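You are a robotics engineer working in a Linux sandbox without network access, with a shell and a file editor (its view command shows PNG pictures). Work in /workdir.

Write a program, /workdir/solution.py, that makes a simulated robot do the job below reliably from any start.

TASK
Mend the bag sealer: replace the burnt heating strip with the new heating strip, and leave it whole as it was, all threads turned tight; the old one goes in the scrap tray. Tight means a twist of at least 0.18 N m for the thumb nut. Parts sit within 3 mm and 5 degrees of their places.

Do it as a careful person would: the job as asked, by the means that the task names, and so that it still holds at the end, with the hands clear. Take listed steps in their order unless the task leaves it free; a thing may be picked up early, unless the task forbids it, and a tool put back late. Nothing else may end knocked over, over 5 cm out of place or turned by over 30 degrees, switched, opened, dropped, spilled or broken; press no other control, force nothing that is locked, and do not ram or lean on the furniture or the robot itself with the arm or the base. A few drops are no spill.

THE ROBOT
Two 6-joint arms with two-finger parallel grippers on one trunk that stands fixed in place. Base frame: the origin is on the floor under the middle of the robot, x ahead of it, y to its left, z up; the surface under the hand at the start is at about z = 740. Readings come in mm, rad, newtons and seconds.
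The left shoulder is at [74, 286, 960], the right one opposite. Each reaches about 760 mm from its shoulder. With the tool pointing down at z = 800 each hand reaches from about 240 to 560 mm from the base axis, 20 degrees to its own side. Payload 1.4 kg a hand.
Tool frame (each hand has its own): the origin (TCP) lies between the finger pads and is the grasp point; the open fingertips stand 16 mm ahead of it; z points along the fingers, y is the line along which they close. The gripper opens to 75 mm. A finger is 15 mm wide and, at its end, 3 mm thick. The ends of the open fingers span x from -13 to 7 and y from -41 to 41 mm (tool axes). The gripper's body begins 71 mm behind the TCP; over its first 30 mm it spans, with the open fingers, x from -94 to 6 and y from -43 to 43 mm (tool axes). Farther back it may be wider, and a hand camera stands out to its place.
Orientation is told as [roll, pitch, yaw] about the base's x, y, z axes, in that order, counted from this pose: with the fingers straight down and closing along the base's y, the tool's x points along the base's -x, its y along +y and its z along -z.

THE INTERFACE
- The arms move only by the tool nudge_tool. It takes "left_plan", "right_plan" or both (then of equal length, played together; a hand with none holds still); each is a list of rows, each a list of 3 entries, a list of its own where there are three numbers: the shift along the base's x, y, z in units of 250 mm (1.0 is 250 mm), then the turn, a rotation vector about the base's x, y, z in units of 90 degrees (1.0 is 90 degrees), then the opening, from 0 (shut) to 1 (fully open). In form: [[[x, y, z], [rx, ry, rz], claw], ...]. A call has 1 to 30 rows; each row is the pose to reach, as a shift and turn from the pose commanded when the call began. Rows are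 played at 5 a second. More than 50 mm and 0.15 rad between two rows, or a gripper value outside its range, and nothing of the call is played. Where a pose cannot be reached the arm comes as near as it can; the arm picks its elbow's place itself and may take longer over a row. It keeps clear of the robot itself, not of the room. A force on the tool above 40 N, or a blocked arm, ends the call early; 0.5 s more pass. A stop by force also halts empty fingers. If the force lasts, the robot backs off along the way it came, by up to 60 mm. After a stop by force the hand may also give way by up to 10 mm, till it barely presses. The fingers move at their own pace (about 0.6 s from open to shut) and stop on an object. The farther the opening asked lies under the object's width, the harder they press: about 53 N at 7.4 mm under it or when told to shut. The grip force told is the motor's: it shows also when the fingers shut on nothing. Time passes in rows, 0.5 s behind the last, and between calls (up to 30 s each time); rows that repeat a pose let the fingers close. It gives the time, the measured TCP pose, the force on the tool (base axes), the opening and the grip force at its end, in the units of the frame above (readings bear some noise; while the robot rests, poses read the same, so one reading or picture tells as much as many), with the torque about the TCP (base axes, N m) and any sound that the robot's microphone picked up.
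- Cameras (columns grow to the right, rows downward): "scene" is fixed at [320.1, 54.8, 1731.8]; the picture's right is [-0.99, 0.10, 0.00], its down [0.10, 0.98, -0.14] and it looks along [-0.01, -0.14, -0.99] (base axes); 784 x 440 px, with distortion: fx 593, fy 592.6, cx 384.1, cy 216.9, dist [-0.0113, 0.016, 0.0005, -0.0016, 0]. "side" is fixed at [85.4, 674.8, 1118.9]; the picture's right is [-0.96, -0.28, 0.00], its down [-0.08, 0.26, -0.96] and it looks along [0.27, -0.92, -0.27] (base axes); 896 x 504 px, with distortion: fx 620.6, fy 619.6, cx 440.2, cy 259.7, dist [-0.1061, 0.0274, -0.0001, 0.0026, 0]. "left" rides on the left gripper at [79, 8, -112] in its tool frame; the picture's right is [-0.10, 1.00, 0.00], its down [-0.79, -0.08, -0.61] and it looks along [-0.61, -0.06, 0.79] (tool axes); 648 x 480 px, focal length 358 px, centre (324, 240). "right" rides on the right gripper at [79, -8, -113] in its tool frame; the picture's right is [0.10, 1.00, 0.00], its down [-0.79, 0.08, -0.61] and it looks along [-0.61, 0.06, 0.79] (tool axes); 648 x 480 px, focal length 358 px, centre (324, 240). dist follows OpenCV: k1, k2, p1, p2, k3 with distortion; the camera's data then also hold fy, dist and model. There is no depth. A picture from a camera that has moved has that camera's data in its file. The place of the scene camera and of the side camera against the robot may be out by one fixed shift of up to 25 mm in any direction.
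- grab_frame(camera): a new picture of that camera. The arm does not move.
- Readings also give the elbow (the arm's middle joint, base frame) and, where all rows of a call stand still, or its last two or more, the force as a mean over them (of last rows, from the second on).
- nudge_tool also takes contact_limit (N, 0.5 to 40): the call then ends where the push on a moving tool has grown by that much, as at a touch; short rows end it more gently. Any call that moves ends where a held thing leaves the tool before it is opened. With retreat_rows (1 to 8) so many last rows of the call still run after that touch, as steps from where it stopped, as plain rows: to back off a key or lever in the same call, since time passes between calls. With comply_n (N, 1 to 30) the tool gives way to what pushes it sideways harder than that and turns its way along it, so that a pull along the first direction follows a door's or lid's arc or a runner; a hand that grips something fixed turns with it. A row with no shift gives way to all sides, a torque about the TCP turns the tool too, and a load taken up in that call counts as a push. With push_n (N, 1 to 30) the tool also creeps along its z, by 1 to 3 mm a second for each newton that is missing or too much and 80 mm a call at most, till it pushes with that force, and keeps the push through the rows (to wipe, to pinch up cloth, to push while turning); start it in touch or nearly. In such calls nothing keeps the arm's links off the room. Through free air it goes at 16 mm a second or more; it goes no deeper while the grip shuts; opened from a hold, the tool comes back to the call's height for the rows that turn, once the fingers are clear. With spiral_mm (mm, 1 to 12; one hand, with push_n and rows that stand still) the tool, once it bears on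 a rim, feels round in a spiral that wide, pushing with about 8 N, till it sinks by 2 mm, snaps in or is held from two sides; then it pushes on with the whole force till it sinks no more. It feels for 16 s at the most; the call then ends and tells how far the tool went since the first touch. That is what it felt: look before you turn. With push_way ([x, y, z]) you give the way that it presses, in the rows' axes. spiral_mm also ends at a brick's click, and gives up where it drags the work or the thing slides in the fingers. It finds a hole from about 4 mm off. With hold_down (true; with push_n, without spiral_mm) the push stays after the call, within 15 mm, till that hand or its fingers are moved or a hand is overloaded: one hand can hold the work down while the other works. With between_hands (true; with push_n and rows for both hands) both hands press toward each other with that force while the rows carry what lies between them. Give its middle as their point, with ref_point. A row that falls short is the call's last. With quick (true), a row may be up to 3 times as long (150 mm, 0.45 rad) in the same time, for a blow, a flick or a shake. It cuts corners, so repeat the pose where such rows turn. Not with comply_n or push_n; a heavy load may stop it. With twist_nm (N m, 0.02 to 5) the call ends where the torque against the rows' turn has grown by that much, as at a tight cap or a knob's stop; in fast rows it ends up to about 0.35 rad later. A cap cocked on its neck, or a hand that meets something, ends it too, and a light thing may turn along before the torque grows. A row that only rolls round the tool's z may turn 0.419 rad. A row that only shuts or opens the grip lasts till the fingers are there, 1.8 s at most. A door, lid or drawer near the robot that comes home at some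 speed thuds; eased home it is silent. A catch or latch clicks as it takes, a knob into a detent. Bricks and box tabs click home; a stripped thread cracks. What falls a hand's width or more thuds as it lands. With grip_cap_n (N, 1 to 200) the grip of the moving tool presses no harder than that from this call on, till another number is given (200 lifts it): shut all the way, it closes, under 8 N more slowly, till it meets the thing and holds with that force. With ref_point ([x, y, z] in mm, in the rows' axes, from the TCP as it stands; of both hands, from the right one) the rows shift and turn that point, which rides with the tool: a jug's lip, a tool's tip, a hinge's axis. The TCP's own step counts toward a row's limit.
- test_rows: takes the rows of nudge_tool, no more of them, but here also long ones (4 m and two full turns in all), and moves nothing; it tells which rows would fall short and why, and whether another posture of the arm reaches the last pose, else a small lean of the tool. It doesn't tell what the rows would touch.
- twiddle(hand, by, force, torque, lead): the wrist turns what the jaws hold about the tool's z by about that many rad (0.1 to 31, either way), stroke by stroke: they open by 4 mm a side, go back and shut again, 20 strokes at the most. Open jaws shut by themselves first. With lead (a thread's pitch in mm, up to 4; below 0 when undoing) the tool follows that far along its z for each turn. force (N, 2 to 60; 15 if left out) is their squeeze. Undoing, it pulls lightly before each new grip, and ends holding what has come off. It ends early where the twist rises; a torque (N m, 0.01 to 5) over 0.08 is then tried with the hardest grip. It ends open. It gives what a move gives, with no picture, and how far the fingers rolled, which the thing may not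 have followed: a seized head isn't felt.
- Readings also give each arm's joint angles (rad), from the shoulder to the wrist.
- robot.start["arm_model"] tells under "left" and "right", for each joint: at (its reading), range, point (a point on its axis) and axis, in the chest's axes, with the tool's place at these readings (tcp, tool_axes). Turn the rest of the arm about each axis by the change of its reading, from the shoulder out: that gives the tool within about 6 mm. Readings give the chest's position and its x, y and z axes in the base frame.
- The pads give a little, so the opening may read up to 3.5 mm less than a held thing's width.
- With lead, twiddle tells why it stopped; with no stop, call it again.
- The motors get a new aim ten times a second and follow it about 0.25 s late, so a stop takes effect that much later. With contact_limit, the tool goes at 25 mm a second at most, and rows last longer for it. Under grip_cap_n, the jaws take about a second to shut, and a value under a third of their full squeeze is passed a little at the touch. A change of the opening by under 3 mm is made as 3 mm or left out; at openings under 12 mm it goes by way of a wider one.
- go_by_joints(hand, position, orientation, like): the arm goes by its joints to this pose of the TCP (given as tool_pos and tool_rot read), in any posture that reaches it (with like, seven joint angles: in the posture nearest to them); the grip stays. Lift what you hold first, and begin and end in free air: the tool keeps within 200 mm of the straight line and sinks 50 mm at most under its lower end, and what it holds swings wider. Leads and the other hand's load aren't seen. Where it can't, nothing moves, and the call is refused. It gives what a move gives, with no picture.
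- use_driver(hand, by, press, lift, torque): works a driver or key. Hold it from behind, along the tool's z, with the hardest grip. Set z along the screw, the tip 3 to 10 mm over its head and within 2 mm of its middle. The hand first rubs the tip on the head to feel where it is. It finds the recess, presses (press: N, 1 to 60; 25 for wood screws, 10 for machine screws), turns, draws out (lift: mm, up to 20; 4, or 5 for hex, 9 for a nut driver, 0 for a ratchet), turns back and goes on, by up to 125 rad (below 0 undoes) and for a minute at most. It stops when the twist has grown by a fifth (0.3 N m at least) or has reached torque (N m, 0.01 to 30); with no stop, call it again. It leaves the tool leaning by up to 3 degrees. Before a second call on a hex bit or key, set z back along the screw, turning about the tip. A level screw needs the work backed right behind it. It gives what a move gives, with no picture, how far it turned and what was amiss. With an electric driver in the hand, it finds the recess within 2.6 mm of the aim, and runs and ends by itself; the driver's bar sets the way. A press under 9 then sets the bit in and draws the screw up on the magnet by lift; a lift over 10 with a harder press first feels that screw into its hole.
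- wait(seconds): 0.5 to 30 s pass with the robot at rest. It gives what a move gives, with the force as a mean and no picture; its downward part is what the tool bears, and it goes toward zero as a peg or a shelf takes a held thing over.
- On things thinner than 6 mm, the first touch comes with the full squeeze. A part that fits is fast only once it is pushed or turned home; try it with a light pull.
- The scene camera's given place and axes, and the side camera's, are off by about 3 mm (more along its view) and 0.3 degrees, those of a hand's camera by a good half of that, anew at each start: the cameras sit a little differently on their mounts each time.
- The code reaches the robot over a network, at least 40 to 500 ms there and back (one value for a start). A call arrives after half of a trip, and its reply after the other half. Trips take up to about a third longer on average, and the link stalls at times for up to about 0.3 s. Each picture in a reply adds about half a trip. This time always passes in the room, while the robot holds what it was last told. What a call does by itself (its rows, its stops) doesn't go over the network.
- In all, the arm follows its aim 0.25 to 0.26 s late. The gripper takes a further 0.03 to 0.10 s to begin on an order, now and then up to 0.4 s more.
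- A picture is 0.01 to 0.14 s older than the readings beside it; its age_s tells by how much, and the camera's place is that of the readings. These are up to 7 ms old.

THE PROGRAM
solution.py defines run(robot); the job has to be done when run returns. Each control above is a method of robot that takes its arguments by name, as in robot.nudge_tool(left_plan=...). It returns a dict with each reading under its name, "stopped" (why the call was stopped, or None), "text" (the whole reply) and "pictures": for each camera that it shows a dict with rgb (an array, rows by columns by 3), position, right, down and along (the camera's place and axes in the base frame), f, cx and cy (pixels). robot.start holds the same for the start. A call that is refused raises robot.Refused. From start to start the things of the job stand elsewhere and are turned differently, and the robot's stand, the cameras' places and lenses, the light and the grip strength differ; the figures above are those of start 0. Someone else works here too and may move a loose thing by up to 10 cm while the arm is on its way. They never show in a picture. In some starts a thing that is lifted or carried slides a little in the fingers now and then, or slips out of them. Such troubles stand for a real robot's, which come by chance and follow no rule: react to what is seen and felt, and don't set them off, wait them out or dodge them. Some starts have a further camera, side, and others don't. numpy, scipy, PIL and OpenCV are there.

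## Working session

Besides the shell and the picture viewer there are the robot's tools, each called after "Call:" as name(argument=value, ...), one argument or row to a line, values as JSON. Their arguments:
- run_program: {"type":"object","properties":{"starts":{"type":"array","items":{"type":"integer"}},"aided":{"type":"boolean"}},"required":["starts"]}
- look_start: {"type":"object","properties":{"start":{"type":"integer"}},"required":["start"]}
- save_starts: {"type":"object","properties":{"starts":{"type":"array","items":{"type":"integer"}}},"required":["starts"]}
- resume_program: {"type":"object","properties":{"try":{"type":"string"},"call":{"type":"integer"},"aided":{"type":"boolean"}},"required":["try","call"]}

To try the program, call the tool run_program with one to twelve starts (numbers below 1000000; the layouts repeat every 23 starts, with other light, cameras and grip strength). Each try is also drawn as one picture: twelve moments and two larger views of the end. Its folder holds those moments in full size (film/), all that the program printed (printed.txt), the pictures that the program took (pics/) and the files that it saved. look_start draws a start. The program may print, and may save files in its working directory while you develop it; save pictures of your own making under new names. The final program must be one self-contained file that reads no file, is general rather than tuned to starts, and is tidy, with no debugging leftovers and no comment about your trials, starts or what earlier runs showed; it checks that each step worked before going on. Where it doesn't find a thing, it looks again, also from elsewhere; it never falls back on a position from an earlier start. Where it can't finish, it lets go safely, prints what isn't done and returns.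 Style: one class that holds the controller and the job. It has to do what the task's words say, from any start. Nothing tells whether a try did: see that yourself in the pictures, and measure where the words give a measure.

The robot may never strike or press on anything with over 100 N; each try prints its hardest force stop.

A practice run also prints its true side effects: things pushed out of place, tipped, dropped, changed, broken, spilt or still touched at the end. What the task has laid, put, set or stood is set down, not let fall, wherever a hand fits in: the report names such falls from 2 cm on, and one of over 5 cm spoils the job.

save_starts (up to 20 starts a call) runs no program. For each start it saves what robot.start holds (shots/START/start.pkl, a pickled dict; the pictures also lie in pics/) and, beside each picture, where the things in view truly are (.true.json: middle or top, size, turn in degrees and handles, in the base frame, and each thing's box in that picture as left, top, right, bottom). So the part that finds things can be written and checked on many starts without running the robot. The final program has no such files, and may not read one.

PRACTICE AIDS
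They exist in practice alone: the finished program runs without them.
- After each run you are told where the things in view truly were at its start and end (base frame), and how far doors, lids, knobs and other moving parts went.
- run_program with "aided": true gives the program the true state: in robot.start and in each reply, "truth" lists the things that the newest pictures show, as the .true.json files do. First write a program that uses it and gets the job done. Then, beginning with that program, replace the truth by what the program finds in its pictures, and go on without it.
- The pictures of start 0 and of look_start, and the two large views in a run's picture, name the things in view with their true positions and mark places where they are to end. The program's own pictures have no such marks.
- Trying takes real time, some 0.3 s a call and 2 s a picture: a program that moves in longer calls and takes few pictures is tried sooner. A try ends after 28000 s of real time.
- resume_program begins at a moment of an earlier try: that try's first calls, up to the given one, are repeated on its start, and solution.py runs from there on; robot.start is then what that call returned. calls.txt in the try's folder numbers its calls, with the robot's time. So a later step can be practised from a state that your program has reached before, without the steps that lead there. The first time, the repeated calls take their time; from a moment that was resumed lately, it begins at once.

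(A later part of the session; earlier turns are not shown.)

```bash
cd /workdir && sed -n 780,1060p src/c_job.py; cat src/d_run.py
```

```text
            for thing in ATTITUDES[name]:
                self.parts[name] = thing
                found = self.match_part(view, name, self.rest(name, stand.pose), 30)
                fits.append((found.share + 0.3 * (thing is PARTS[name] and found.share > 0.7), thing, found))
            _, self.parts[name], found = max(fits, key=lambda entry: entry[0])
            if found.share > 0.6:
                self.lying[name] = self.rest(name, found.pose)
                brass = colours(view.rgb)["brass"] * shade(view, [at(found.pose, self.parts[name].hull * 0.8)], 0)
                return (view.pose - found.pose)[:3, 3] * (1 if brass.sum() > 15 else -1)
        self.searched.append(at(self.lying[name], self.parts[name].hull))
        raise Setback(f"the {self.parts[name].title} isn't where it seemed to be")

    def way_to_roll(self, name, facing):
        """A way to take a toppled nut and, at a free spot, a leaning pose from which it falls onto its next face."""
        thing, blocks, spots = self.parts[name], self.blocks([name])[1:], list(self.free_spots(name, self.lying[name]))
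        for take in self.holds(name, [self.lying[name]], thing.grips):
            lean = np.arcsin(take.grip[0, 2])
            angle = -75 * DEG * np.sign(lean) if thing.round else 55 * DEG * np.sign(facing @ take.pose[:3, 0])
            height = thing.half[0] * np.sin(abs(angle)) + thing.depth / 2 * (np.cos(angle) - 2)
            for spot, yaw in product(spots[::len(spots) // 60 + 1], np.arange(0, 360, 45) * DEG) if -36 < (lean + angle) / DEG < 46 else ():
                pose = sloped(spot[:3, 3] + height * UP, yaw, angle) @ frame(thing.depth / 2 * UP)
                if self.room(take.hand, pose @ take.grip, thing.opening, blocks) > 18 and self.can_carry(name, take, pose):
                    return SimpleNamespace(take=take, pose=pose, spot=spot)
        return None

    def way_to_pass(self, name):
        """A way to take a toppled bar, and the poses in which the hands hold it together from two of its sides."""
        thing, blocks = self.parts[name], self.blocks([name], True)
        roll = (90 if thing.depth == PARTS[name].depth else 45) * DEG
        for take, z, x, yaw, lean in product(self.holds(name, [self.lying[name]], thing.grips[:5]),
                                             (900, 950, 1000), (350, 300, 400), (0, 15, -15), (15, 0, 30)):
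            sides = {hand: flat((x, 0, z), yaw * DEG) @ frame(axes=turn([-roll * SIDE[hand], 0, 0])) for hand in SIDE}
            pose = sides[OTHER[take.hand]] @ frame(PARTS[name].depth / 2 * UP)
            tools = {take.hand: sides[take.hand] @ frame(thing.depth / 2 * UP) @ take.grip,
                     OTHER[take.hand]: pose @ hand_pose((60, 0, -PARTS[name].depth - 2), 0, lean)}
            left, right = (arm_balls(hand, tools[hand], 50) for hand in SIDE)
            if ((np.linalg.norm(left[:, None, :3] - right[:, :3], axis=-1) - left[:, 3:] - right[:, 3]).min() > 20
                    and all(min(linkage(hand, tool)[2], self.room(hand, tool, 50, blocks)) > 20
                            for hand in SIDE for tool in (tools[hand], tools[hand] @ BACK))):
                return SimpleNamespace(take=take, pose=pose, tools=tools)
        return None

    def pass_over(self, way):
        """Give the held bar to the other hand, which takes it by the face that may be its top."""
        name, giver, taker = self.held.name, self.held.hand, OTHER[self.held.hand]
        self.travel(giver, way.tools[giver])
        self.settle(giver, way.tools[giver], 3)
        self.travel(taker, way.tools[taker] @ BACK, 50, alone=False)
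        self.settle(taker, way.tools[taker], 3)
        taken = self.shut_on(PARTS[name], taker)
        if taken:
            self.parts[name] = PARTS[name]
            self.hold(name, taker, way.pose)
            self.stray = name
        free = giver if taken else taker
        self.set_fingers(free, 50)
        self.go(free, way.tools[free] @ BACK, step=12.0)
        if not taken:
            raise Setback(f"the {taker} hand missed the {PARTS[name].title}")

    def recover(self):
        """Move the fallen part to a free spot, and turn it over on the way if it has toppled."""
        name = self.stray
        facing = self.examine(name)
        way = not self.is_fit(name) and (self.way_to_roll(name, facing) if name in NUTS else self.way_to_pass(name))
        if not way:
            level_holds = [SimpleNamespace(hand=hand, grip=self.parts[name].grips[0]) for hand in SIDE]
            return self.park(name, self.ways_to_goal(name) if self.is_fit(name) else level_holds)
        self.grasp(name, way.take.hand, self.approach(name, way.take))
        self.lift()
        if name in NUTS:
            self.put(way.pose)
            self.lying[name] = way.spot
        else:
            self.pass_over(way)
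            self.set_aside()

    # ------------------------------------------------------------ nuts

    def swing(self, plan, point, yaw, opening, pace=0.22, **options):
        """Set the fingers, then turn the hand about a nut's axis to a yaw, by so many radians a row."""
        middle = (plan.low + plan.high) / 2
        now = middle + wrap(yaw_of(self.aim(plan.hand) @ inv(plan.grip)) - middle)
        yaws = np.linspace(now, yaw, int(abs(yaw - now) / pace) + 2)[1:]
        poses = [self.aim(plan.hand)] + [flat(point, each) @ plan.grip for each in [*yaws, yaw]]
        stopped = self.play(plan.hand, poses, opening, opening < 26, quick=pace > 0.14, **options)
        if opening < 26 and self.state[f"{plan.hand}_grip_width"] < 21:
            raise Setback("the fingers missed the nut")
        return stopped

    def comes_off(self, name, hand, pose):
        """Pull lightly at the gripped nut at that pose, and tell whether it has left its stud; it is then held."""
        before, aim = self.tool(hand), self.aim(hand)
        for pull, rise in ((10, 2.5), (18, 9)):
            self.go(hand, raised(aim, pull), step=2.5, touching=True)
            if -self.off(hand, before)[2] < rise:
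                self.go(hand, aim, step=4.0, touching=True)
                return False
        self.hold(name, hand, self.tool(hand) @ inv(before) @ pose)
        del self.fitted[name]
        return True

    def unscrew(self, name):
        """Turn a nut off its stud and put it on the table."""
        plan = self.plan_turning(name)
        hand, thing = plan.hand, self.parts[name]
        self.reserve_spots()
        _, spot = self.way_to_park(name, [plan])
        point = self.approach(name, plan)[:3, 3]
        if self.fitted[name] == THREAD:    # it has fallen back, and jams unless the thread takes it first
            self.swing(plan, point, plan.high, thing.opening)
            self.swing(plan, point, plan.low, 17)
            self.fitted[name] -= lead(plan.high - plan.low)
        for _ in range(60):
            self.swing(plan, point, plan.low, thing.opening)
            rise = min(lead(plan.high - plan.low), THREAD - self.fitted[name])
            self.fitted[name] += rise
            point = point + rise * UP
            self.swing(plan, point, plan.high, 17)
            if self.fitted[name] > THREAD - 0.4 and self.comes_off(name, hand, flat(point, plan.high)):
                self.go(hand, raised(plan.pose @ plan.grip, HOVER + THREAD))
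                return self.put(spot)
        raise Setback(f"the {thing.title} doesn't come off")

    def start_nut(self, name, plan):
        """Set the held nut on its stud and give it a first turn. Returns the middle of its seat."""
        self.travel(plan.hand, raised(plan.pose, HOVER) @ inv(self.held.pose))
        goal = self.onto_stud(self.sight(plan.pose), 0)
        seat = goal[:3, 3] - self.held_off(goal)[0] * (1, 1, 0)
        self.swing(SimpleNamespace(**{**vars(plan), "grip": inv(self.held.pose)}), seat - 2 * UP, plan.low, 0, 0.09)
        self.held, self.fitted[name] = None, THREAD
        return seat

    def moment(self, hand):
        return self.state[f"{hand}_moment"][2]

    def takes_twist(self, plan, point, twist):
        """Turn the nut on in small steps, and tell whether the reading of its twist comes up to that much."""
        self.swing(plan, point, plan.high, self.parts["front"].opening)
        for yaw in np.arange(plan.high, plan.low, -4 * DEG)[1:16]:
            self.swing(plan, point, yaw, 17)
            if self.moment(plan.hand) > twist:
                return True
        return False

    def screw_on(self, name):
        """Put a nut back and turn it tight."""
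        plan, thing = self.plan_turning(name), self.parts[name]
        if name in self.fitted:
            seat = self.approach(name, plan)[:3, 3] - self.fitted[name] * UP
        else:
            self.fetch(name, [plan])
            seat = self.start_nut(name, plan)
        idle, twist = [], TIGHT
        for stroke in range(80):
            self.swing(plan, seat + self.fitted[name] * UP, plan.high, thing.opening)
            self.fitted[name] = max(0.0, self.fitted[name] - lead(plan.high - plan.low))
            point = seat + self.fitted[name] * UP
            stopped = self.swing(plan, point - (0 if stroke else 5) * UP, plan.low, 17, twist_nm=0.2)
            if stroke == 1 and self.comes_off(name, plan.hand, flat(point, plan.low)):
                raise Setback(f"the thread doesn't take the {thing.title}")
            friction = max(0.0, np.median(idle)) if len(idle) > 2 else 0.05
            if not stopped and self.moment(plan.hand) < friction + 0.2:
                idle.append(self.moment(plan.hand))
            elif self.takes_twist(plan, point, friction + twist):
                self.let_go(plan.hand, thing.opening)
                self.tight.add(name)
                return
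            elif not self.fitted[name]:
                twist = max(0.24, twist - 0.04)
        raise Setback(f"the {thing.title} doesn't get tight")

    # ------------------------------------------------------------ onto the studs

    def sight(self, goal):
        """Look at the held part and the sealer together. Returns the goal on the sealer as the hand has it."""
        thing, view = self.parts[self.held.name], self.look(self.held.hand)
        if not self.see_held(view):
            raise Setback(f"the {thing.title} sits askew in the fingers")
        seat = self.see_sealer(view) @ thing.seat
        yaw = yaw_of(goal) + (0 if thing.round else wrap(2 * (yaw_of(seat) - yaw_of(goal))) / 2)
        return level(seat @ flat((0, 0, 0), yaw - yaw_of(seat)), thing.hole)

    def held_off(self, goal):
        """From the held part to a goal: the shift of its near hole, and the turn."""
        pose, hole = self.tool(self.held.hand) @ self.held.pose, self.parts[self.held.name].hole
        return at(goal, hole) - at(pose, hole), wrap(yaw_of(goal) - yaw_of(pose))

    def over(self, goal, height, tilt=0.0, yaw=0.0):
        """The held part's pose with its near hole that high over a goal, and its far end lifted and turned."""
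        return raised(goal, height) @ hinged(self.parts[self.held.name].hole, tilt, yaw)

    def carry(self, poses, **options):
        """Take the held part through poses."""
        hand, poses = self.held.hand, [pose @ inv(self.held.pose) for pose in poses]
        return self.play(hand, between(self.aim(hand), poses[0], 3.0) + poses[1:] + poses[-1:], **options)

    def onto_stud(self, goal, tilt):
        """Bring the held part's near hole down over its stud. Returns the goal, seen anew.

        The aim is corrected on the way down, as the joints' friction then stays the same. A part that
        bears on the stud sticks there, so after a miss it is lifted and aimed a little aside.
        """
        thing = self.parts[self.held.name]
        look = (lambda pose: pose) if thing.round else self.sight
        for attempt in range(18):
            aside = frame(0.75 * np.sqrt(max(0, attempt - 1)) * turn([0, 0, 2.4 * attempt])[:, 0])
            for height in (13, 9, 6, 3)[bool(attempt):]:
                self.carry([aside @ self.over(goal, thing.catch + height, tilt)])
                goal = look(goal) if height == 9 else goal
            if np.linalg.norm(self.held_off(aside @ goal)[0][:2]) < 1.3 or attempt % 3 == 2:
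                self.carry([aside @ self.over(goal, thing.catch - 7, tilt)], touching=True)
                if -self.held_off(goal)[0][2] < thing.catch - 1:
                    self.carry([self.over(goal, thing.catch - SINK, tilt)], touching=True)
                    goal = look(goal)
                    off = self.held_off(goal)[0]
                    if -off[2] < thing.catch - (2.5 if thing.round else 5.5) and np.linalg.norm(off[:2]) < 4:
                        return goal
            self.carry([self.over(goal, thing.catch + 18, tilt)], touching=True)
            goal = self.sight(goal) if thing.round else goal
        raise Setback(f"the {thing.title} doesn't go onto its stud")

    def onto_studs(self, goal):
        """Set the held bar on the studs: the near hole first, then, once it is in line, the far one.

        Returns the goal, seen anew.
        """
        tilt, height, trim = 5 * DEG, self.parts[self.held.name].catch - SINK, 0.0
        goal = self.onto_stud(self.sight(goal), tilt)
        for _ in range(6):
            astray = self.held_off(goal)[1]
            if abs(astray) < 0.2 * DEG:
                break
            trim += 0.8 * astray
            self.carry([self.over(goal, height, tilt, trim)], touching=True)
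            goal = self.sight(goal)
        self.carry([self.over(goal, height, each, trim) for each in np.linspace(tilt, 0.5 * DEG, 6)]
                   + [self.over(goal, height, (0.5 - 2.5 * k) * DEG, (2 - k) * DEG * np.sin(3 * np.pi * k)) for k in np.linspace(0, 1, 19)[1:]],
                   touching=True)
        self.carry([self.over(goal, -3, -0.5 * DEG)], touching=True)
        return self.sight(goal)

    def is_seated(self, seat, pose):
        """Whether both holes of a bar at that pose are down on the studs."""
        holes = box((-STUD_X, STUD_X), (0,), (0,))
        off = at(inv(seat) @ pose, holes) - holes
        return abs(off[:, :2]).max() < 4 and off[:, 2].max() < 5

    def check_seat(self, name, pose):
        """From its far end, see that a bar lies flat at that pose; if it doesn't, note where it is."""
        thing = self.parts[name]
        view = self.look_at("front" if pose[:3, 0] @ self.sealer()[:3, 0] > 0 else "rear")
        seat = self.see_sealer(view) @ thing.seat
        seat = seat @ flat((0, 0, 0), np.pi * (seat[:3, 0] @ pose[:3, 0] < 0))
        found = max((locate(view, thing.model, seat @ hinged(thing.hole, tilt, 0), (1, 1, 1, 0.5, 2, 3), thing.hole, 2, 4)
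                     for tilt in (0, thing.catch / 2 / STUD_X)), key=lambda found: found.share)
        if found.share < 0.55 or not self.is_seated(seat, found.pose):
            del self.fitted[name]
            self.lying[name], self.stray = found.pose, name
            raise Setback(f"the {thing.title} isn't down on both studs")

    def install(self, name):
        """Put a bar onto the studs."""
        end = self.fetch(name, self.ways_to_goal(name))
        for _ in range(3):
            self.travel(end.hand, raised(end.pose, OVER_STUDS) @ inv(self.held.pose))
            goal = self.onto_studs(end.pose)
            if self.is_seated(goal, self.tool(end.hand) @ self.held.pose):
                self.fitted[name] = 0.0
                self.let_go(end.hand, self.parts[name].opening)
                return self.check_seat(name, goal)
            self.rise(end.hand, OVER_STUDS, 4.0)
        raise Setback(f"the {self.parts[name].title} doesn't go down on both studs")

    # ------------------------------------------------------------ the whole job

    def scrap(self):
        """Lay the burnt strip in the scrap tray."""
        self.put(self.fetch("old", self.ways_to_goal("old")).pose, "scrap")

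    def is_scrapped(self):
        return "old" in self.lying and np.all(abs(at(inv(self.lying["scrap"]) @ self.lying["old"], PARTS["old"].hull)[:, :2]) < (162, 57))

    def steps_left(self):
        """What is still to do, in order, as (description, action)."""
        steps = [] if self.surveyed else [("find the things", self.survey)]
        if self.stray:
            steps.append((f"pick up the {PARTS[self.stray].title}", self.recover))
        if "old" in self.fitted:
            if "new" in self.lying and not self.way_to_take("new", self.ways_to_goal("new")):
                steps.append(("lay the new strip ready", lambda: self.park("new", self.ways_to_goal("new"))))
            steps += [(f"take the {name} nut off", partial(self.unscrew, name)) for name in NUTS if name in self.fitted]
            if "cover" in self.fitted:
                steps.append(("take the cover off", lambda: self.park("cover", self.ways_to_goal("cover"))))
        if not self.is_scrapped():
            steps.append(("lay the burnt strip in the scrap tray", self.scrap))
        steps += [(f"fit the {PARTS[name].title}", partial(self.install, name))
                  for name in ("new", "cover") if name not in self.fitted or "old" in self.fitted]
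        return steps + [(f"screw the {name} nut on", partial(self.screw_on, name)) for name in NUTS if name not in self.tight]

    def clear_hands(self):
        """Raise the hands out of the work; one that holds no loose part opens first."""
        for hand in SIDE:
            if at(self.tool(hand), TIP)[2] > TABLE + RAIL + 60:
                continue
            if self.held and self.held.hand == hand:
                self.rise(hand, HOVER, 4.0)
            else:
                self.set_fingers(hand, max(self.opening[hand], self.state[f"{hand}_grip_width"] + 10))
                self.rise(hand, HOVER, 10.0)

    def set_aside(self):
        """Put the held part down on a free spot."""
        held = self.held
        take = SimpleNamespace(hand=held.hand, grip=inv(held.pose), pose=self.tool(held.hand) @ held.pose)
        self.put(self.way_to_park(held.name, [take])[1])

    def regroup(self):
        """After a setback, free the hands and find the things anew."""
        self.clear_hands()
        if self.held:
            self.look_over()
            self.set_aside()
        if self.surveyed:
            self.find_things()
            if self.tries > 1:
                self.overviews += self.other_views(True)

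    def run(self):
        """Work through the steps; after a setback regroup, and go on from the state that is found."""
        trouble = None
        for _ in range(50):
            try:
                if trouble:
                    self.regroup()
                if self.steps_left():
                    self.steps_left()[0][1]()
                trouble, self.tries = None, 0
                if not self.steps_left():
                    self.find_things()
                    if not self.steps_left():
                        print("The sealer is mended.")
                        return
            except Setback as setback:
                trouble, self.tries = setback, self.tries + 1
                print(f"Setback: {setback}.")
                if self.tries > 7:
                    break
        self.give_up()

    def give_up(self):
        for action in (self.clear_hands, lambda: self.held and self.set_aside(), self.go_home):
            with suppress(Setback):
                action()
        print("Not done: " + "; ".join(description for description, _ in self.steps_left()) + ".")


def run(robot):
    Mender(robot).run()
```

Call:
run_program(
  starts=[52,53,54,56,57,58,59,60,61,62,67,118],
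)

```text
start 52: the program ran to its end; ended at 924 s after 364 calls; force stops 0; side effects: none; picture: runs/052_start52/film.png
truly, at the start (base frame, mm): bag sealer middle [460.0, -120.0, 803.0], turned -104.0 degrees; new heating strip middle [254.0, -145.0, 748.0], turned 95.0 degrees; strip cover middle [471.0, -94.0, 823.0], turned -104.0 degrees; thumb nut middle [497.0, 11.0, 836.0], turned -104.0 degrees; thumb nut middle [445.0, -199.0, 836.0], turned -104.0 degrees; scrap tray top [438.0, 143.0, 744.0], turned -180.0 degrees; sealer arm middle [398.0, -387.0, 958.0], turned to 140.0 degrees (shut 0.0, open 140.0); spares tray middle [281.0, -122.0, 748.0], turned -84.0 degrees; scrap tray middle [438.0, 143.0, 748.0], turned -180.0 degrees
truly, at the end (base frame, mm): bag sealer middle [460.0, -120.0, 803.0], turned -104.0 degrees; new heating strip middle [471.0, -93.0, 821.0], turned 76.0 degrees; strip cover middle [471.0, -95.0, 823.0], turned -104.0 degrees; thumb nut middle [497.0, 11.0, 836.0], turned 168.0 degrees; thumb nut middle [445.0, -199.0, 836.0], turned -172.0 degrees; burnt heating strip middle [453.0, 143.0, 748.0], turned 1.0 degrees; scrap tray top [438.0, 143.0, 744.0], turned -180.0 degrees; sealer arm middle [398.0, -387.0, 958.0], turned to 140.0 degrees (shut 0.0, open 140.0); spares tray middle [281.0, -122.0, 748.0], turned -84.0 degrees; scrap tray middle [438.0, 143.0, 748.0], turned -180.0 degrees
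truly, parts that move: sealer arm turns from 0 (shut) to 140 (open) degrees: 140 at the start, 140 to 140 on the way, 140 at the end
The sealer is mended.
cpu 32

start 53: the program ran to its end; ended at 827 s after 367 calls; force stops 0; side effects: none; picture: runs/052_start53/film.png
truly, at the start (base frame, mm): bag sealer middle [441.0, -194.0, 803.0], turned -113.0 degrees; new heating strip middle [246.0, -168.0, 748.0], turned -89.0 degrees; strip cover middle [456.0, -170.0, 823.0], turned -113.0 degrees; thumb nut middle [497.0, -70.0, 836.0], turned -113.0 degrees; thumb nut middle [414.0, -270.0, 836.0], turned -113.0 degrees; scrap tray top [364.0, 136.0, 744.0], turned -165.0 degrees; sealer arm middle [339.0, -449.0, 958.0], turned to 140.0 degrees (shut 0.0, open 140.0); spares tray middle [241.0, -168.0, 748.0], turned -89.0 degrees; scrap tray middle [364.0, 136.0, 748.0], turned -165.0 degrees
truly, at the end (base frame, mm): bag sealer middle [441.0, -194.0, 803.0], turned -113.0 degrees; new heating strip middle [457.0, -170.0, 821.0], turned -113.0 degrees; strip cover middle [457.0, -170.0, 823.0], turned -113.0 degrees; thumb nut middle [498.0, -71.0, 836.0], turned -177.0 degrees; thumb nut middle [414.0, -270.0, 836.0], turned -140.0 degrees; burnt heating strip middle [372.0, 140.0, 748.0], turned -165.0 degrees; scrap tray top [364.0, 136.0, 744.0], turned -165.0 degrees; sealer arm middle [339.0, -449.0, 958.0], turned to 140.0 degrees (shut 0.0, open 140.0); spares tray middle [241.0, -168.0, 748.0], turned -89.0 degrees; scrap tray middle [364.0, 136.0, 748.0], turned -165.0 degrees
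truly, parts that move: sealer arm turns from 0 (shut) to 140 (open) degrees: 140 at the start, 140 to 140 on the way, 140 at the end
The sealer is mended.
cpu 29

start 54: the program ran to its end; ended at 839 s after 372 calls; force stops 0; side effects: none; picture: runs/052_start54/film.png
truly, at the start (base frame, mm): bag sealer middle [466.0, -62.0, 803.0], turned -75.0 degrees; new heating strip middle [288.0, -2.0, 748.0], turned -88.0 degrees; strip cover middle [462.0, -34.0, 823.0], turned -75.0 degrees; thumb nut middle [435.0, 70.0, 836.0], turned -75.0 degrees; thumb nut middle [490.0, -139.0, 836.0], turned -75.0 degrees; scrap tray top [383.0, 276.0, 744.0], turned -176.0 degrees; spares tray middle [284.0, -27.0, 748.0], turned -97.0 degrees; scrap tray middle [383.0, 276.0, 748.0], turned -176.0 degrees; sealer arm middle [539.0, -327.0, 958.0], turned to 140.0 degrees (shut 0.0, open 140.0)
truly, at the end (base frame, mm): bag sealer middle [465.0, -62.0, 803.0], turned -75.0 degrees; new heating strip middle [463.0, -35.0, 821.0], turned -75.0 degrees; strip cover middle [462.0, -34.0, 823.0], turned -75.0 degrees; thumb nut middle [434.0, 70.0, 836.0], turned -130.0 degrees; thumb nut middle [489.0, -139.0, 836.0], turned -108.0 degrees; burnt heating strip middle [399.0, 267.0, 748.0], turned 4.0 degrees; scrap tray top [383.0, 276.0, 744.0], turned -176.0 degrees; scrap tray middle [383.0, 276.0, 748.0], turned -176.0 degrees; sealer arm middle [540.0, -326.0, 958.0], turned to 140.0 degrees (shut 0.0, open 140.0); spares tray middle [284.0, -27.0, 748.0], turned -97.0 degrees
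truly, parts that move: sealer arm turns from 0 (shut) to 140 (open) degrees: 140 at the start, 140 to 140 on the way, 140 at the end
The sealer is mended.
cpu 33

start 56: the program ran to its end; ended at 893 s after 424 calls; force stops 0; side effects: none; picture: runs/052_start56/film.png
truly, at the start (base frame, mm): bag sealer middle [485.0, -179.0, 803.0], turned -87.0 degrees; new heating strip middle [308.0, -178.0, 748.0], turned 107.0 degrees; strip cover middle [488.0, -151.0, 823.0], turned -87.0 degrees; thumb nut middle [482.0, -43.0, 836.0], turned -87.0 degrees; thumb nut middle [493.0, -259.0, 836.0], turned -87.0 degrees; burnt heating strip middle [488.0, -151.0, 821.0], turned -87.0 degrees; scrap tray top [379.0, 182.0, 744.0], turned 171.0 degrees; spares tray middle [306.0, -146.0, 748.0], turned -93.0 degrees; sealer arm middle [502.0, -453.0, 958.0], turned to 140.0 degrees (shut 0.0, open 140.0); scrap tray middle [379.0, 182.0, 748.0], turned 171.0 degrees
truly, at the end (base frame, mm): bag sealer middle [484.0, -179.0, 803.0], turned -87.0 degrees; new heating strip middle [487.0, -151.0, 821.0], turned -87.0 degrees; strip cover middle [488.0, -150.0, 823.0], turned -87.0 degrees; thumb nut middle [482.0, -43.0, 836.0], turned -154.0 degrees; thumb nut middle [492.0, -258.0, 836.0], turned -124.0 degrees; burnt heating strip middle [392.0, 175.0, 748.0], turned 169.0 degrees; scrap tray top [379.0, 182.0, 744.0], turned 171.0 degrees; sealer arm middle [502.0, -452.0, 958.0], turned to 140.0 degrees (shut 0.0, open 140.0); spares tray middle [306.0, -146.0, 748.0], turned -93.0 degrees; scrap tray middle [379.0, 182.0, 748.0], turned 171.0 degrees
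truly, parts that move: sealer arm turns from 0 (shut) to 140 (open) degrees: 140 at the start, 140 to 140 on the way, 140 at the end
The sealer is mended.
cpu 39

start 57: the program ran to its end; ended at 783 s after 343 calls; force stops 0; side effects: none; picture: runs/052_start57/film.png
truly, at the start (base frame, mm): bag sealer middle [445.0, -112.0, 803.0], turned -69.0 degrees; new heating strip middle [243.0, -209.0, 748.0], turned -86.0 degrees; strip cover middle [438.0, -85.0, 823.0], turned -69.0 degrees; thumb nut middle [399.0, 16.0, 836.0], turned -69.0 degrees; thumb nut middle [478.0, -185.0, 836.0], turned -69.0 degrees; scrap tray top [337.0, 185.0, 744.0], turned 168.0 degrees; sealer arm middle [549.0, -366.0, 958.0], turned to 140.0 degrees (shut 0.0, open 140.0); spares tray middle [238.0, -210.0, 748.0], turned -86.0 degrees; scrap tray middle [337.0, 185.0, 748.0], turned 168.0 degrees; bag sealer leaflet middle [674.0, -106.0, 873.0], turned -87.0 degrees
truly, at the end (base frame, mm): bag sealer middle [444.0, -112.0, 803.0], turned -68.0 degrees; new heating strip middle [438.0, -83.0, 821.0], turned -68.0 degrees; strip cover middle [438.0, -83.0, 823.0], turned -69.0 degrees; thumb nut middle [398.0, 16.0, 836.0], turned -129.0 degrees; thumb nut middle [477.0, -185.0, 836.0], turned -124.0 degrees; burnt heating strip middle [358.0, 200.0, 748.0], turned -11.0 degrees; scrap tray top [337.0, 185.0, 744.0], turned 169.0 degrees; spares tray middle [238.0, -210.0, 748.0], turned -86.0 degrees; sealer arm middle [549.0, -365.0, 958.0], turned to 140.0 degrees (shut 0.0, open 140.0); scrap tray middle [337.0, 185.0, 748.0], turned 169.0 degrees
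truly, parts that move: sealer arm turns from 0 (shut) to 140 (open) degrees: 140 at the start, 140 to 140 on the way, 140 at the end
The sealer is mended.
cpu 33

start 58: the program ran to its end; ended at 861 s after 353 calls; force stops 0; side effects: none; picture: runs/052_start58/film.png
truly, at the start (base frame, mm): bag sealer middle [423.0, -94.0, 803.0], turned -104.0 degrees; new heating strip middle [257.0, -114.0, 748.0], turned -92.0 degrees; strip cover middle [434.0, -68.0, 823.0], turned -104.0 degrees; thumb nut middle [460.0, 37.0, 836.0], turned -104.0 degrees; thumb nut middle [408.0, -173.0, 836.0], turned -104.0 degrees; scrap tray top [339.0, 177.0, 744.0], turned 179.0 degrees; sealer arm middle [362.0, -362.0, 958.0], turned to 140.0 degrees (shut 0.0, open 140.0); scrap tray middle [339.0, 177.0, 748.0], turned 179.0 degrees; spares tray middle [246.0, -123.0, 748.0], turned -83.0 degrees; bag sealer leaflet middle [678.0, -103.0, 873.0], turned -77.0 degrees
truly, at the end (base frame, mm): bag sealer middle [424.0, -94.0, 803.0], turned -104.0 degrees; new heating strip middle [434.0, -67.0, 821.0], turned -104.0 degrees; strip cover middle [435.0, -67.0, 823.0], turned -104.0 degrees; thumb nut middle [460.0, 37.0, 836.0], turned -166.0 degrees; thumb nut middle [408.0, -173.0, 836.0], turned -99.0 degrees; burnt heating strip middle [360.0, 194.0, 748.0], turned -1.0 degrees; scrap tray top [339.0, 177.0, 744.0], turned 179.0 degrees; sealer arm middle [362.0, -362.0, 958.0], turned to 140.0 degrees (shut 0.0, open 140.0); spares tray middle [246.0, -123.0, 748.0], turned -83.0 degrees; scrap tray middle [339.0, 177.0, 748.0], turned 179.0 degrees
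truly, parts that move: sealer arm turns from 0 (shut) to 140 (open) degrees: 140 at the start, 140 to 140 on the way, 140 at the end
The sealer is mended.
cpu 32

start 59: the program ran to its end; ended at 947 s after 395 calls; force stops 0; side effects: none; picture: runs/052_start59/film.png
truly, at the start (base frame, mm): bag sealer middle [473.0, -109.0, 803.0], turned -80.0 degrees; new heating strip middle [254.0, -210.0, 748.0], turned -85.0 degrees; strip cover middle [472.0, -81.0, 823.0], turned -80.0 degrees; thumb nut middle [454.0, 26.0, 836.0], turned -80.0 degrees; thumb nut middle [490.0, -187.0, 836.0], turned -80.0 degrees; scrap tray top [385.0, 193.0, 744.0], turned -175.0 degrees; spares tray middle [249.0, -211.0, 748.0], turned -85.0 degrees; scrap tray middle [385.0, 193.0, 748.0], turned -175.0 degrees; sealer arm middle [523.0, -379.0, 958.0], turned to 140.0 degrees (shut 0.0, open 140.0); bag sealer leaflet middle [676.0, -152.0, 873.0], turned -87.0 degrees
truly, at the end (base frame, mm): bag sealer middle [473.0, -109.0, 803.0], turned -80.0 degrees; new heating strip middle [472.0, -80.0, 821.0], turned -80.0 degrees; strip cover middle [472.0, -80.0, 823.0], turned -80.0 degrees; thumb nut middle [454.0, 26.0, 836.0], turned 5.0 degrees; thumb nut middle [490.0, -187.0, 836.0], turned -118.0 degrees; burnt heating strip middle [388.0, 186.0, 748.0], turned 4.0 degrees; scrap tray top [385.0, 193.0, 744.0], turned -175.0 degrees; spares tray middle [249.0, -211.0, 748.0], turned -85.0 degrees; sealer arm middle [523.0, -378.0, 958.0], turned to 140.0 degrees (shut 0.0, open 140.0); scrap tray middle [385.0, 193.0, 748.0], turned -175.0 degrees
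truly, parts that move: sealer arm turns from 0 (shut) to 140 (open) degrees: 140 at the start, 140 to 140 on the way, 140 at the end
The sealer is mended.
cpu 36

start 60: the program ran to its end; ended at 1016 s after 429 calls; force stops 0; side effects: none; picture: runs/052_start60/film.png
truly, at the start (base frame, mm): bag sealer middle [502.0, -123.0, 803.0], turned -110.0 degrees; new heating strip middle [325.0, -65.0, 748.0], turned -87.0 degrees; strip cover middle [516.0, -98.0, 823.0], turned -110.0 degrees; thumb nut middle [553.0, 3.0, 836.0], turned -110.0 degrees; thumb nut middle [478.0, -200.0, 836.0], turned -110.0 degrees; scrap tray top [406.0, 271.0, 744.0], turned 169.0 degrees; sealer arm middle [410.0, -382.0, 958.0], turned to 140.0 degrees (shut 0.0, open 140.0); spares tray middle [320.0, -65.0, 748.0], turned -87.0 degrees; scrap tray middle [406.0, 271.0, 748.0], turned 169.0 degrees
truly, at the end (base frame, mm): bag sealer middle [502.0, -123.0, 803.0], turned -110.0 degrees; new heating strip middle [516.0, -98.0, 821.0], turned -110.0 degrees; strip cover middle [515.0, -98.0, 823.0], turned -110.0 degrees; thumb nut middle [553.0, 3.0, 836.0], turned -105.0 degrees; thumb nut middle [478.0, -199.0, 836.0], turned -91.0 degrees; burnt heating strip middle [417.0, 272.0, 748.0], turned -12.0 degrees; scrap tray top [406.0, 271.0, 744.0], turned 169.0 degrees; sealer arm middle [410.0, -382.0, 958.0], turned to 140.0 degrees (shut 0.0, open 140.0); scrap tray middle [406.0, 271.0, 748.0], turned 169.0 degrees; spares tray middle [320.0, -65.0, 748.0], turned -87.0 degrees
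truly, parts that move: sealer arm turns from 0 (shut) to 140 (open) degrees: 140 at the start, 140 to 140 on the way, 140 at the end
The sealer is mended.
cpu 34

start 61: the program ran to its end; ended at 907 s after 390 calls; force stops 0; side effects: none; picture: runs/052_start61/film.png
truly, at the start (base frame, mm): bag sealer middle [415.0, -167.0, 803.0], turned -99.0 degrees; new heating strip middle [257.0, -173.0, 748.0], turned -89.0 degrees; strip cover middle [423.0, -140.0, 823.0], turned -99.0 degrees; thumb nut middle [440.0, -33.0, 836.0], turned -99.0 degrees; thumb nut middle [406.0, -246.0, 836.0], turned -99.0 degrees; burnt heating strip middle [423.0, -140.0, 821.0], turned -99.0 degrees; scrap tray top [341.0, 165.0, 744.0], turned -161.0 degrees; sealer arm middle [376.0, -438.0, 958.0], turned to 140.0 degrees (shut 0.0, open 140.0); spares tray middle [252.0, -173.0, 748.0], turned -89.0 degrees; scrap tray middle [341.0, 165.0, 748.0], turned -161.0 degrees; bag sealer leaflet middle [676.0, -120.0, 873.0], turned -87.0 degrees
truly, at the end (base frame, mm): bag sealer middle [415.0, -167.0, 803.0], turned -99.0 degrees; new heating strip middle [424.0, -139.0, 821.0], turned -99.0 degrees; strip cover middle [424.0, -139.0, 823.0], turned -99.0 degrees; thumb nut middle [440.0, -33.0, 836.0], turned -169.0 degrees; thumb nut middle [406.0, -246.0, 836.0], turned -146.0 degrees; burnt heating strip middle [356.0, 156.0, 748.0], turned -160.0 degrees; scrap tray top [341.0, 165.0, 744.0], turned -161.0 degrees; sealer arm middle [376.0, -438.0, 958.0], turned to 140.0 degrees (shut 0.0, open 140.0); spares tray middle [252.0, -173.0, 748.0], turned -89.0 degrees; scrap tray middle [341.0, 165.0, 748.0], turned -161.0 degrees
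truly, parts that move: sealer arm turns from 0 (shut) to 140 (open) degrees: 140 at the start, 140 to 140 on the way, 140 at the end
The sealer is mended.
cpu 32

start 62: the program ran to its end; ended at 979 s after 418 calls; force stops 0; side effects: none; picture: runs/052_start62/film.png
truly, at the start (base frame, mm): bag sealer middle [443.0, -125.0, 803.0], turned -69.0 degrees; new heating strip middle [261.0, -131.0, 748.0], turned -85.0 degrees; strip cover middle [437.0, -98.0, 823.0], turned -69.0 degrees; thumb nut middle [399.0, 3.0, 836.0], turned -69.0 degrees; thumb nut middle [475.0, -199.0, 836.0], turned -69.0 degrees; burnt heating strip middle [437.0, -98.0, 821.0], turned -69.0 degrees; scrap tray top [338.0, 145.0, 744.0], turned -172.0 degrees; sealer arm middle [545.0, -380.0, 958.0], turned to 140.0 degrees (shut 0.0, open 140.0); scrap tray middle [338.0, 145.0, 748.0], turned -172.0 degrees; spares tray middle [256.0, -131.0, 748.0], turned -85.0 degrees; bag sealer leaflet middle [679.0, -92.0, 873.0], turned -95.0 degrees
truly, at the end (base frame, mm): bag sealer middle [443.0, -125.0, 803.0], turned -69.0 degrees; new heating strip middle [437.0, -97.0, 821.0], turned -69.0 degrees; strip cover middle [437.0, -97.0, 823.0], turned -69.0 degrees; thumb nut middle [398.0, 3.0, 836.0], turned -157.0 degrees; thumb nut middle [475.0, -199.0, 836.0], turned -119.0 degrees; burnt heating strip middle [343.0, 139.0, 748.0], turned -171.0 degrees; scrap tray top [338.0, 145.0, 744.0], turned -172.0 degrees; sealer arm middle [544.0, -380.0, 958.0], turned to 140.0 degrees (shut 0.0, open 140.0); spares tray middle [256.0, -131.0, 748.0], turned -85.0 degrees; scrap tray middle [338.0, 145.0, 748.0], turned -172.0 degrees
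truly, parts that move: sealer arm turns from 0 (shut) to 140 (open) degrees: 140 at the start, 140 to 140 on the way, 140 at the end
The sealer is mended.
cpu 39

start 67: the program ran to its end; ended at 818 s after 383 calls; force stops 0; side effects: none; picture: runs/052_start67/film.png
truly, at the start (base frame, mm): bag sealer middle [487.0, -99.0, 803.0], turned -82.0 degrees; new heating strip middle [270.0, -209.0, 748.0], turned -94.0 degrees; strip cover middle [487.0, -71.0, 823.0], turned -82.0 degrees; thumb nut middle [472.0, 36.0, 836.0], turned -82.0 degrees; thumb nut middle [502.0, -177.0, 836.0], turned -82.0 degrees; scrap tray top [347.0, 146.0, 744.0], turned 180.0 degrees; scrap tray middle [347.0, 146.0, 748.0], turned 180.0 degrees; spares tray middle [249.0, -181.0, 748.0], turned -80.0 degrees; sealer arm middle [529.0, -370.0, 958.0], turned to 140.0 degrees (shut 0.0, open 140.0)
truly, at the end (base frame, mm): bag sealer middle [487.0, -99.0, 803.0], turned -82.0 degrees; new heating strip middle [487.0, -69.0, 821.0], turned -82.0 degrees; strip cover middle [487.0, -69.0, 823.0], turned -82.0 degrees; thumb nut middle [472.0, 37.0, 836.0], turned -150.0 degrees; thumb nut middle [502.0, -177.0, 836.0], turned -134.0 degrees; burnt heating strip middle [357.0, 154.0, 748.0], turned -178.0 degrees; scrap tray top [347.0, 146.0, 744.0], turned 180.0 degrees; sealer arm middle [530.0, -369.0, 958.0], turned to 140.0 degrees (shut 0.0, open 140.0); spares tray middle [249.0, -181.0, 748.0], turned -80.0 degrees; scrap tray middle [347.0, 146.0, 748.0], turned 180.0 degrees
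truly, parts that move: sealer arm turns from 0 (shut) to 140 (open) degrees: 140 at the start, 140 to 140 on the way, 140 at the end
The sealer is mended.
cpu 33

start 118: the program ran to its end; ended at 782 s after 351 calls; force stops 0; side effects: none; picture: runs/052_start118/film.png
truly, at the start (base frame, mm): bag sealer middle [467.0, -121.0, 803.0], turned -98.0 degrees; new heating strip middle [275.0, -66.0, 748.0], turned -90.0 degrees; strip cover middle [475.0, -94.0, 823.0], turned -98.0 degrees; thumb nut middle [490.0, 13.0, 836.0], turned -98.0 degrees; thumb nut middle [460.0, -201.0, 836.0], turned -98.0 degrees; burnt heating strip middle [475.0, -94.0, 821.0], turned -98.0 degrees; scrap tray top [377.0, 194.0, 744.0], turned 180.0 degrees; sealer arm middle [432.0, -393.0, 958.0], turned to 140.0 degrees (shut 0.0, open 140.0); spares tray middle [270.0, -66.0, 748.0], turned -90.0 degrees; scrap tray middle [377.0, 194.0, 748.0], turned 180.0 degrees
truly, at the end (base frame, mm): bag sealer middle [468.0, -121.0, 803.0], turned -98.0 degrees; new heating strip middle [476.0, -93.0, 821.0], turned -98.0 degrees; strip cover middle [477.0, -93.0, 823.0], turned -99.0 degrees; thumb nut middle [492.0, 13.0, 836.0], turned -157.0 degrees; thumb nut middle [460.0, -201.0, 836.0], turned -144.0 degrees; burnt heating strip middle [398.0, 172.0, 748.0], turned -2.0 degrees; scrap tray top [377.0, 194.0, 744.0], turned 180.0 degrees; sealer arm middle [431.0, -393.0, 958.0], turned to 140.0 degrees (shut 0.0, open 140.0); scrap tray middle [377.0, 194.0, 748.0], turned 180.0 degrees; spares tray middle [270.0, -66.0, 748.0], turned -90.0 degrees
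truly, parts that move: sealer arm turns from 0 (shut) to 140 (open) degrees: 140 at the start, 140 to 140 on the way, 140 at the end
The sealer is mended.
cpu 29
```

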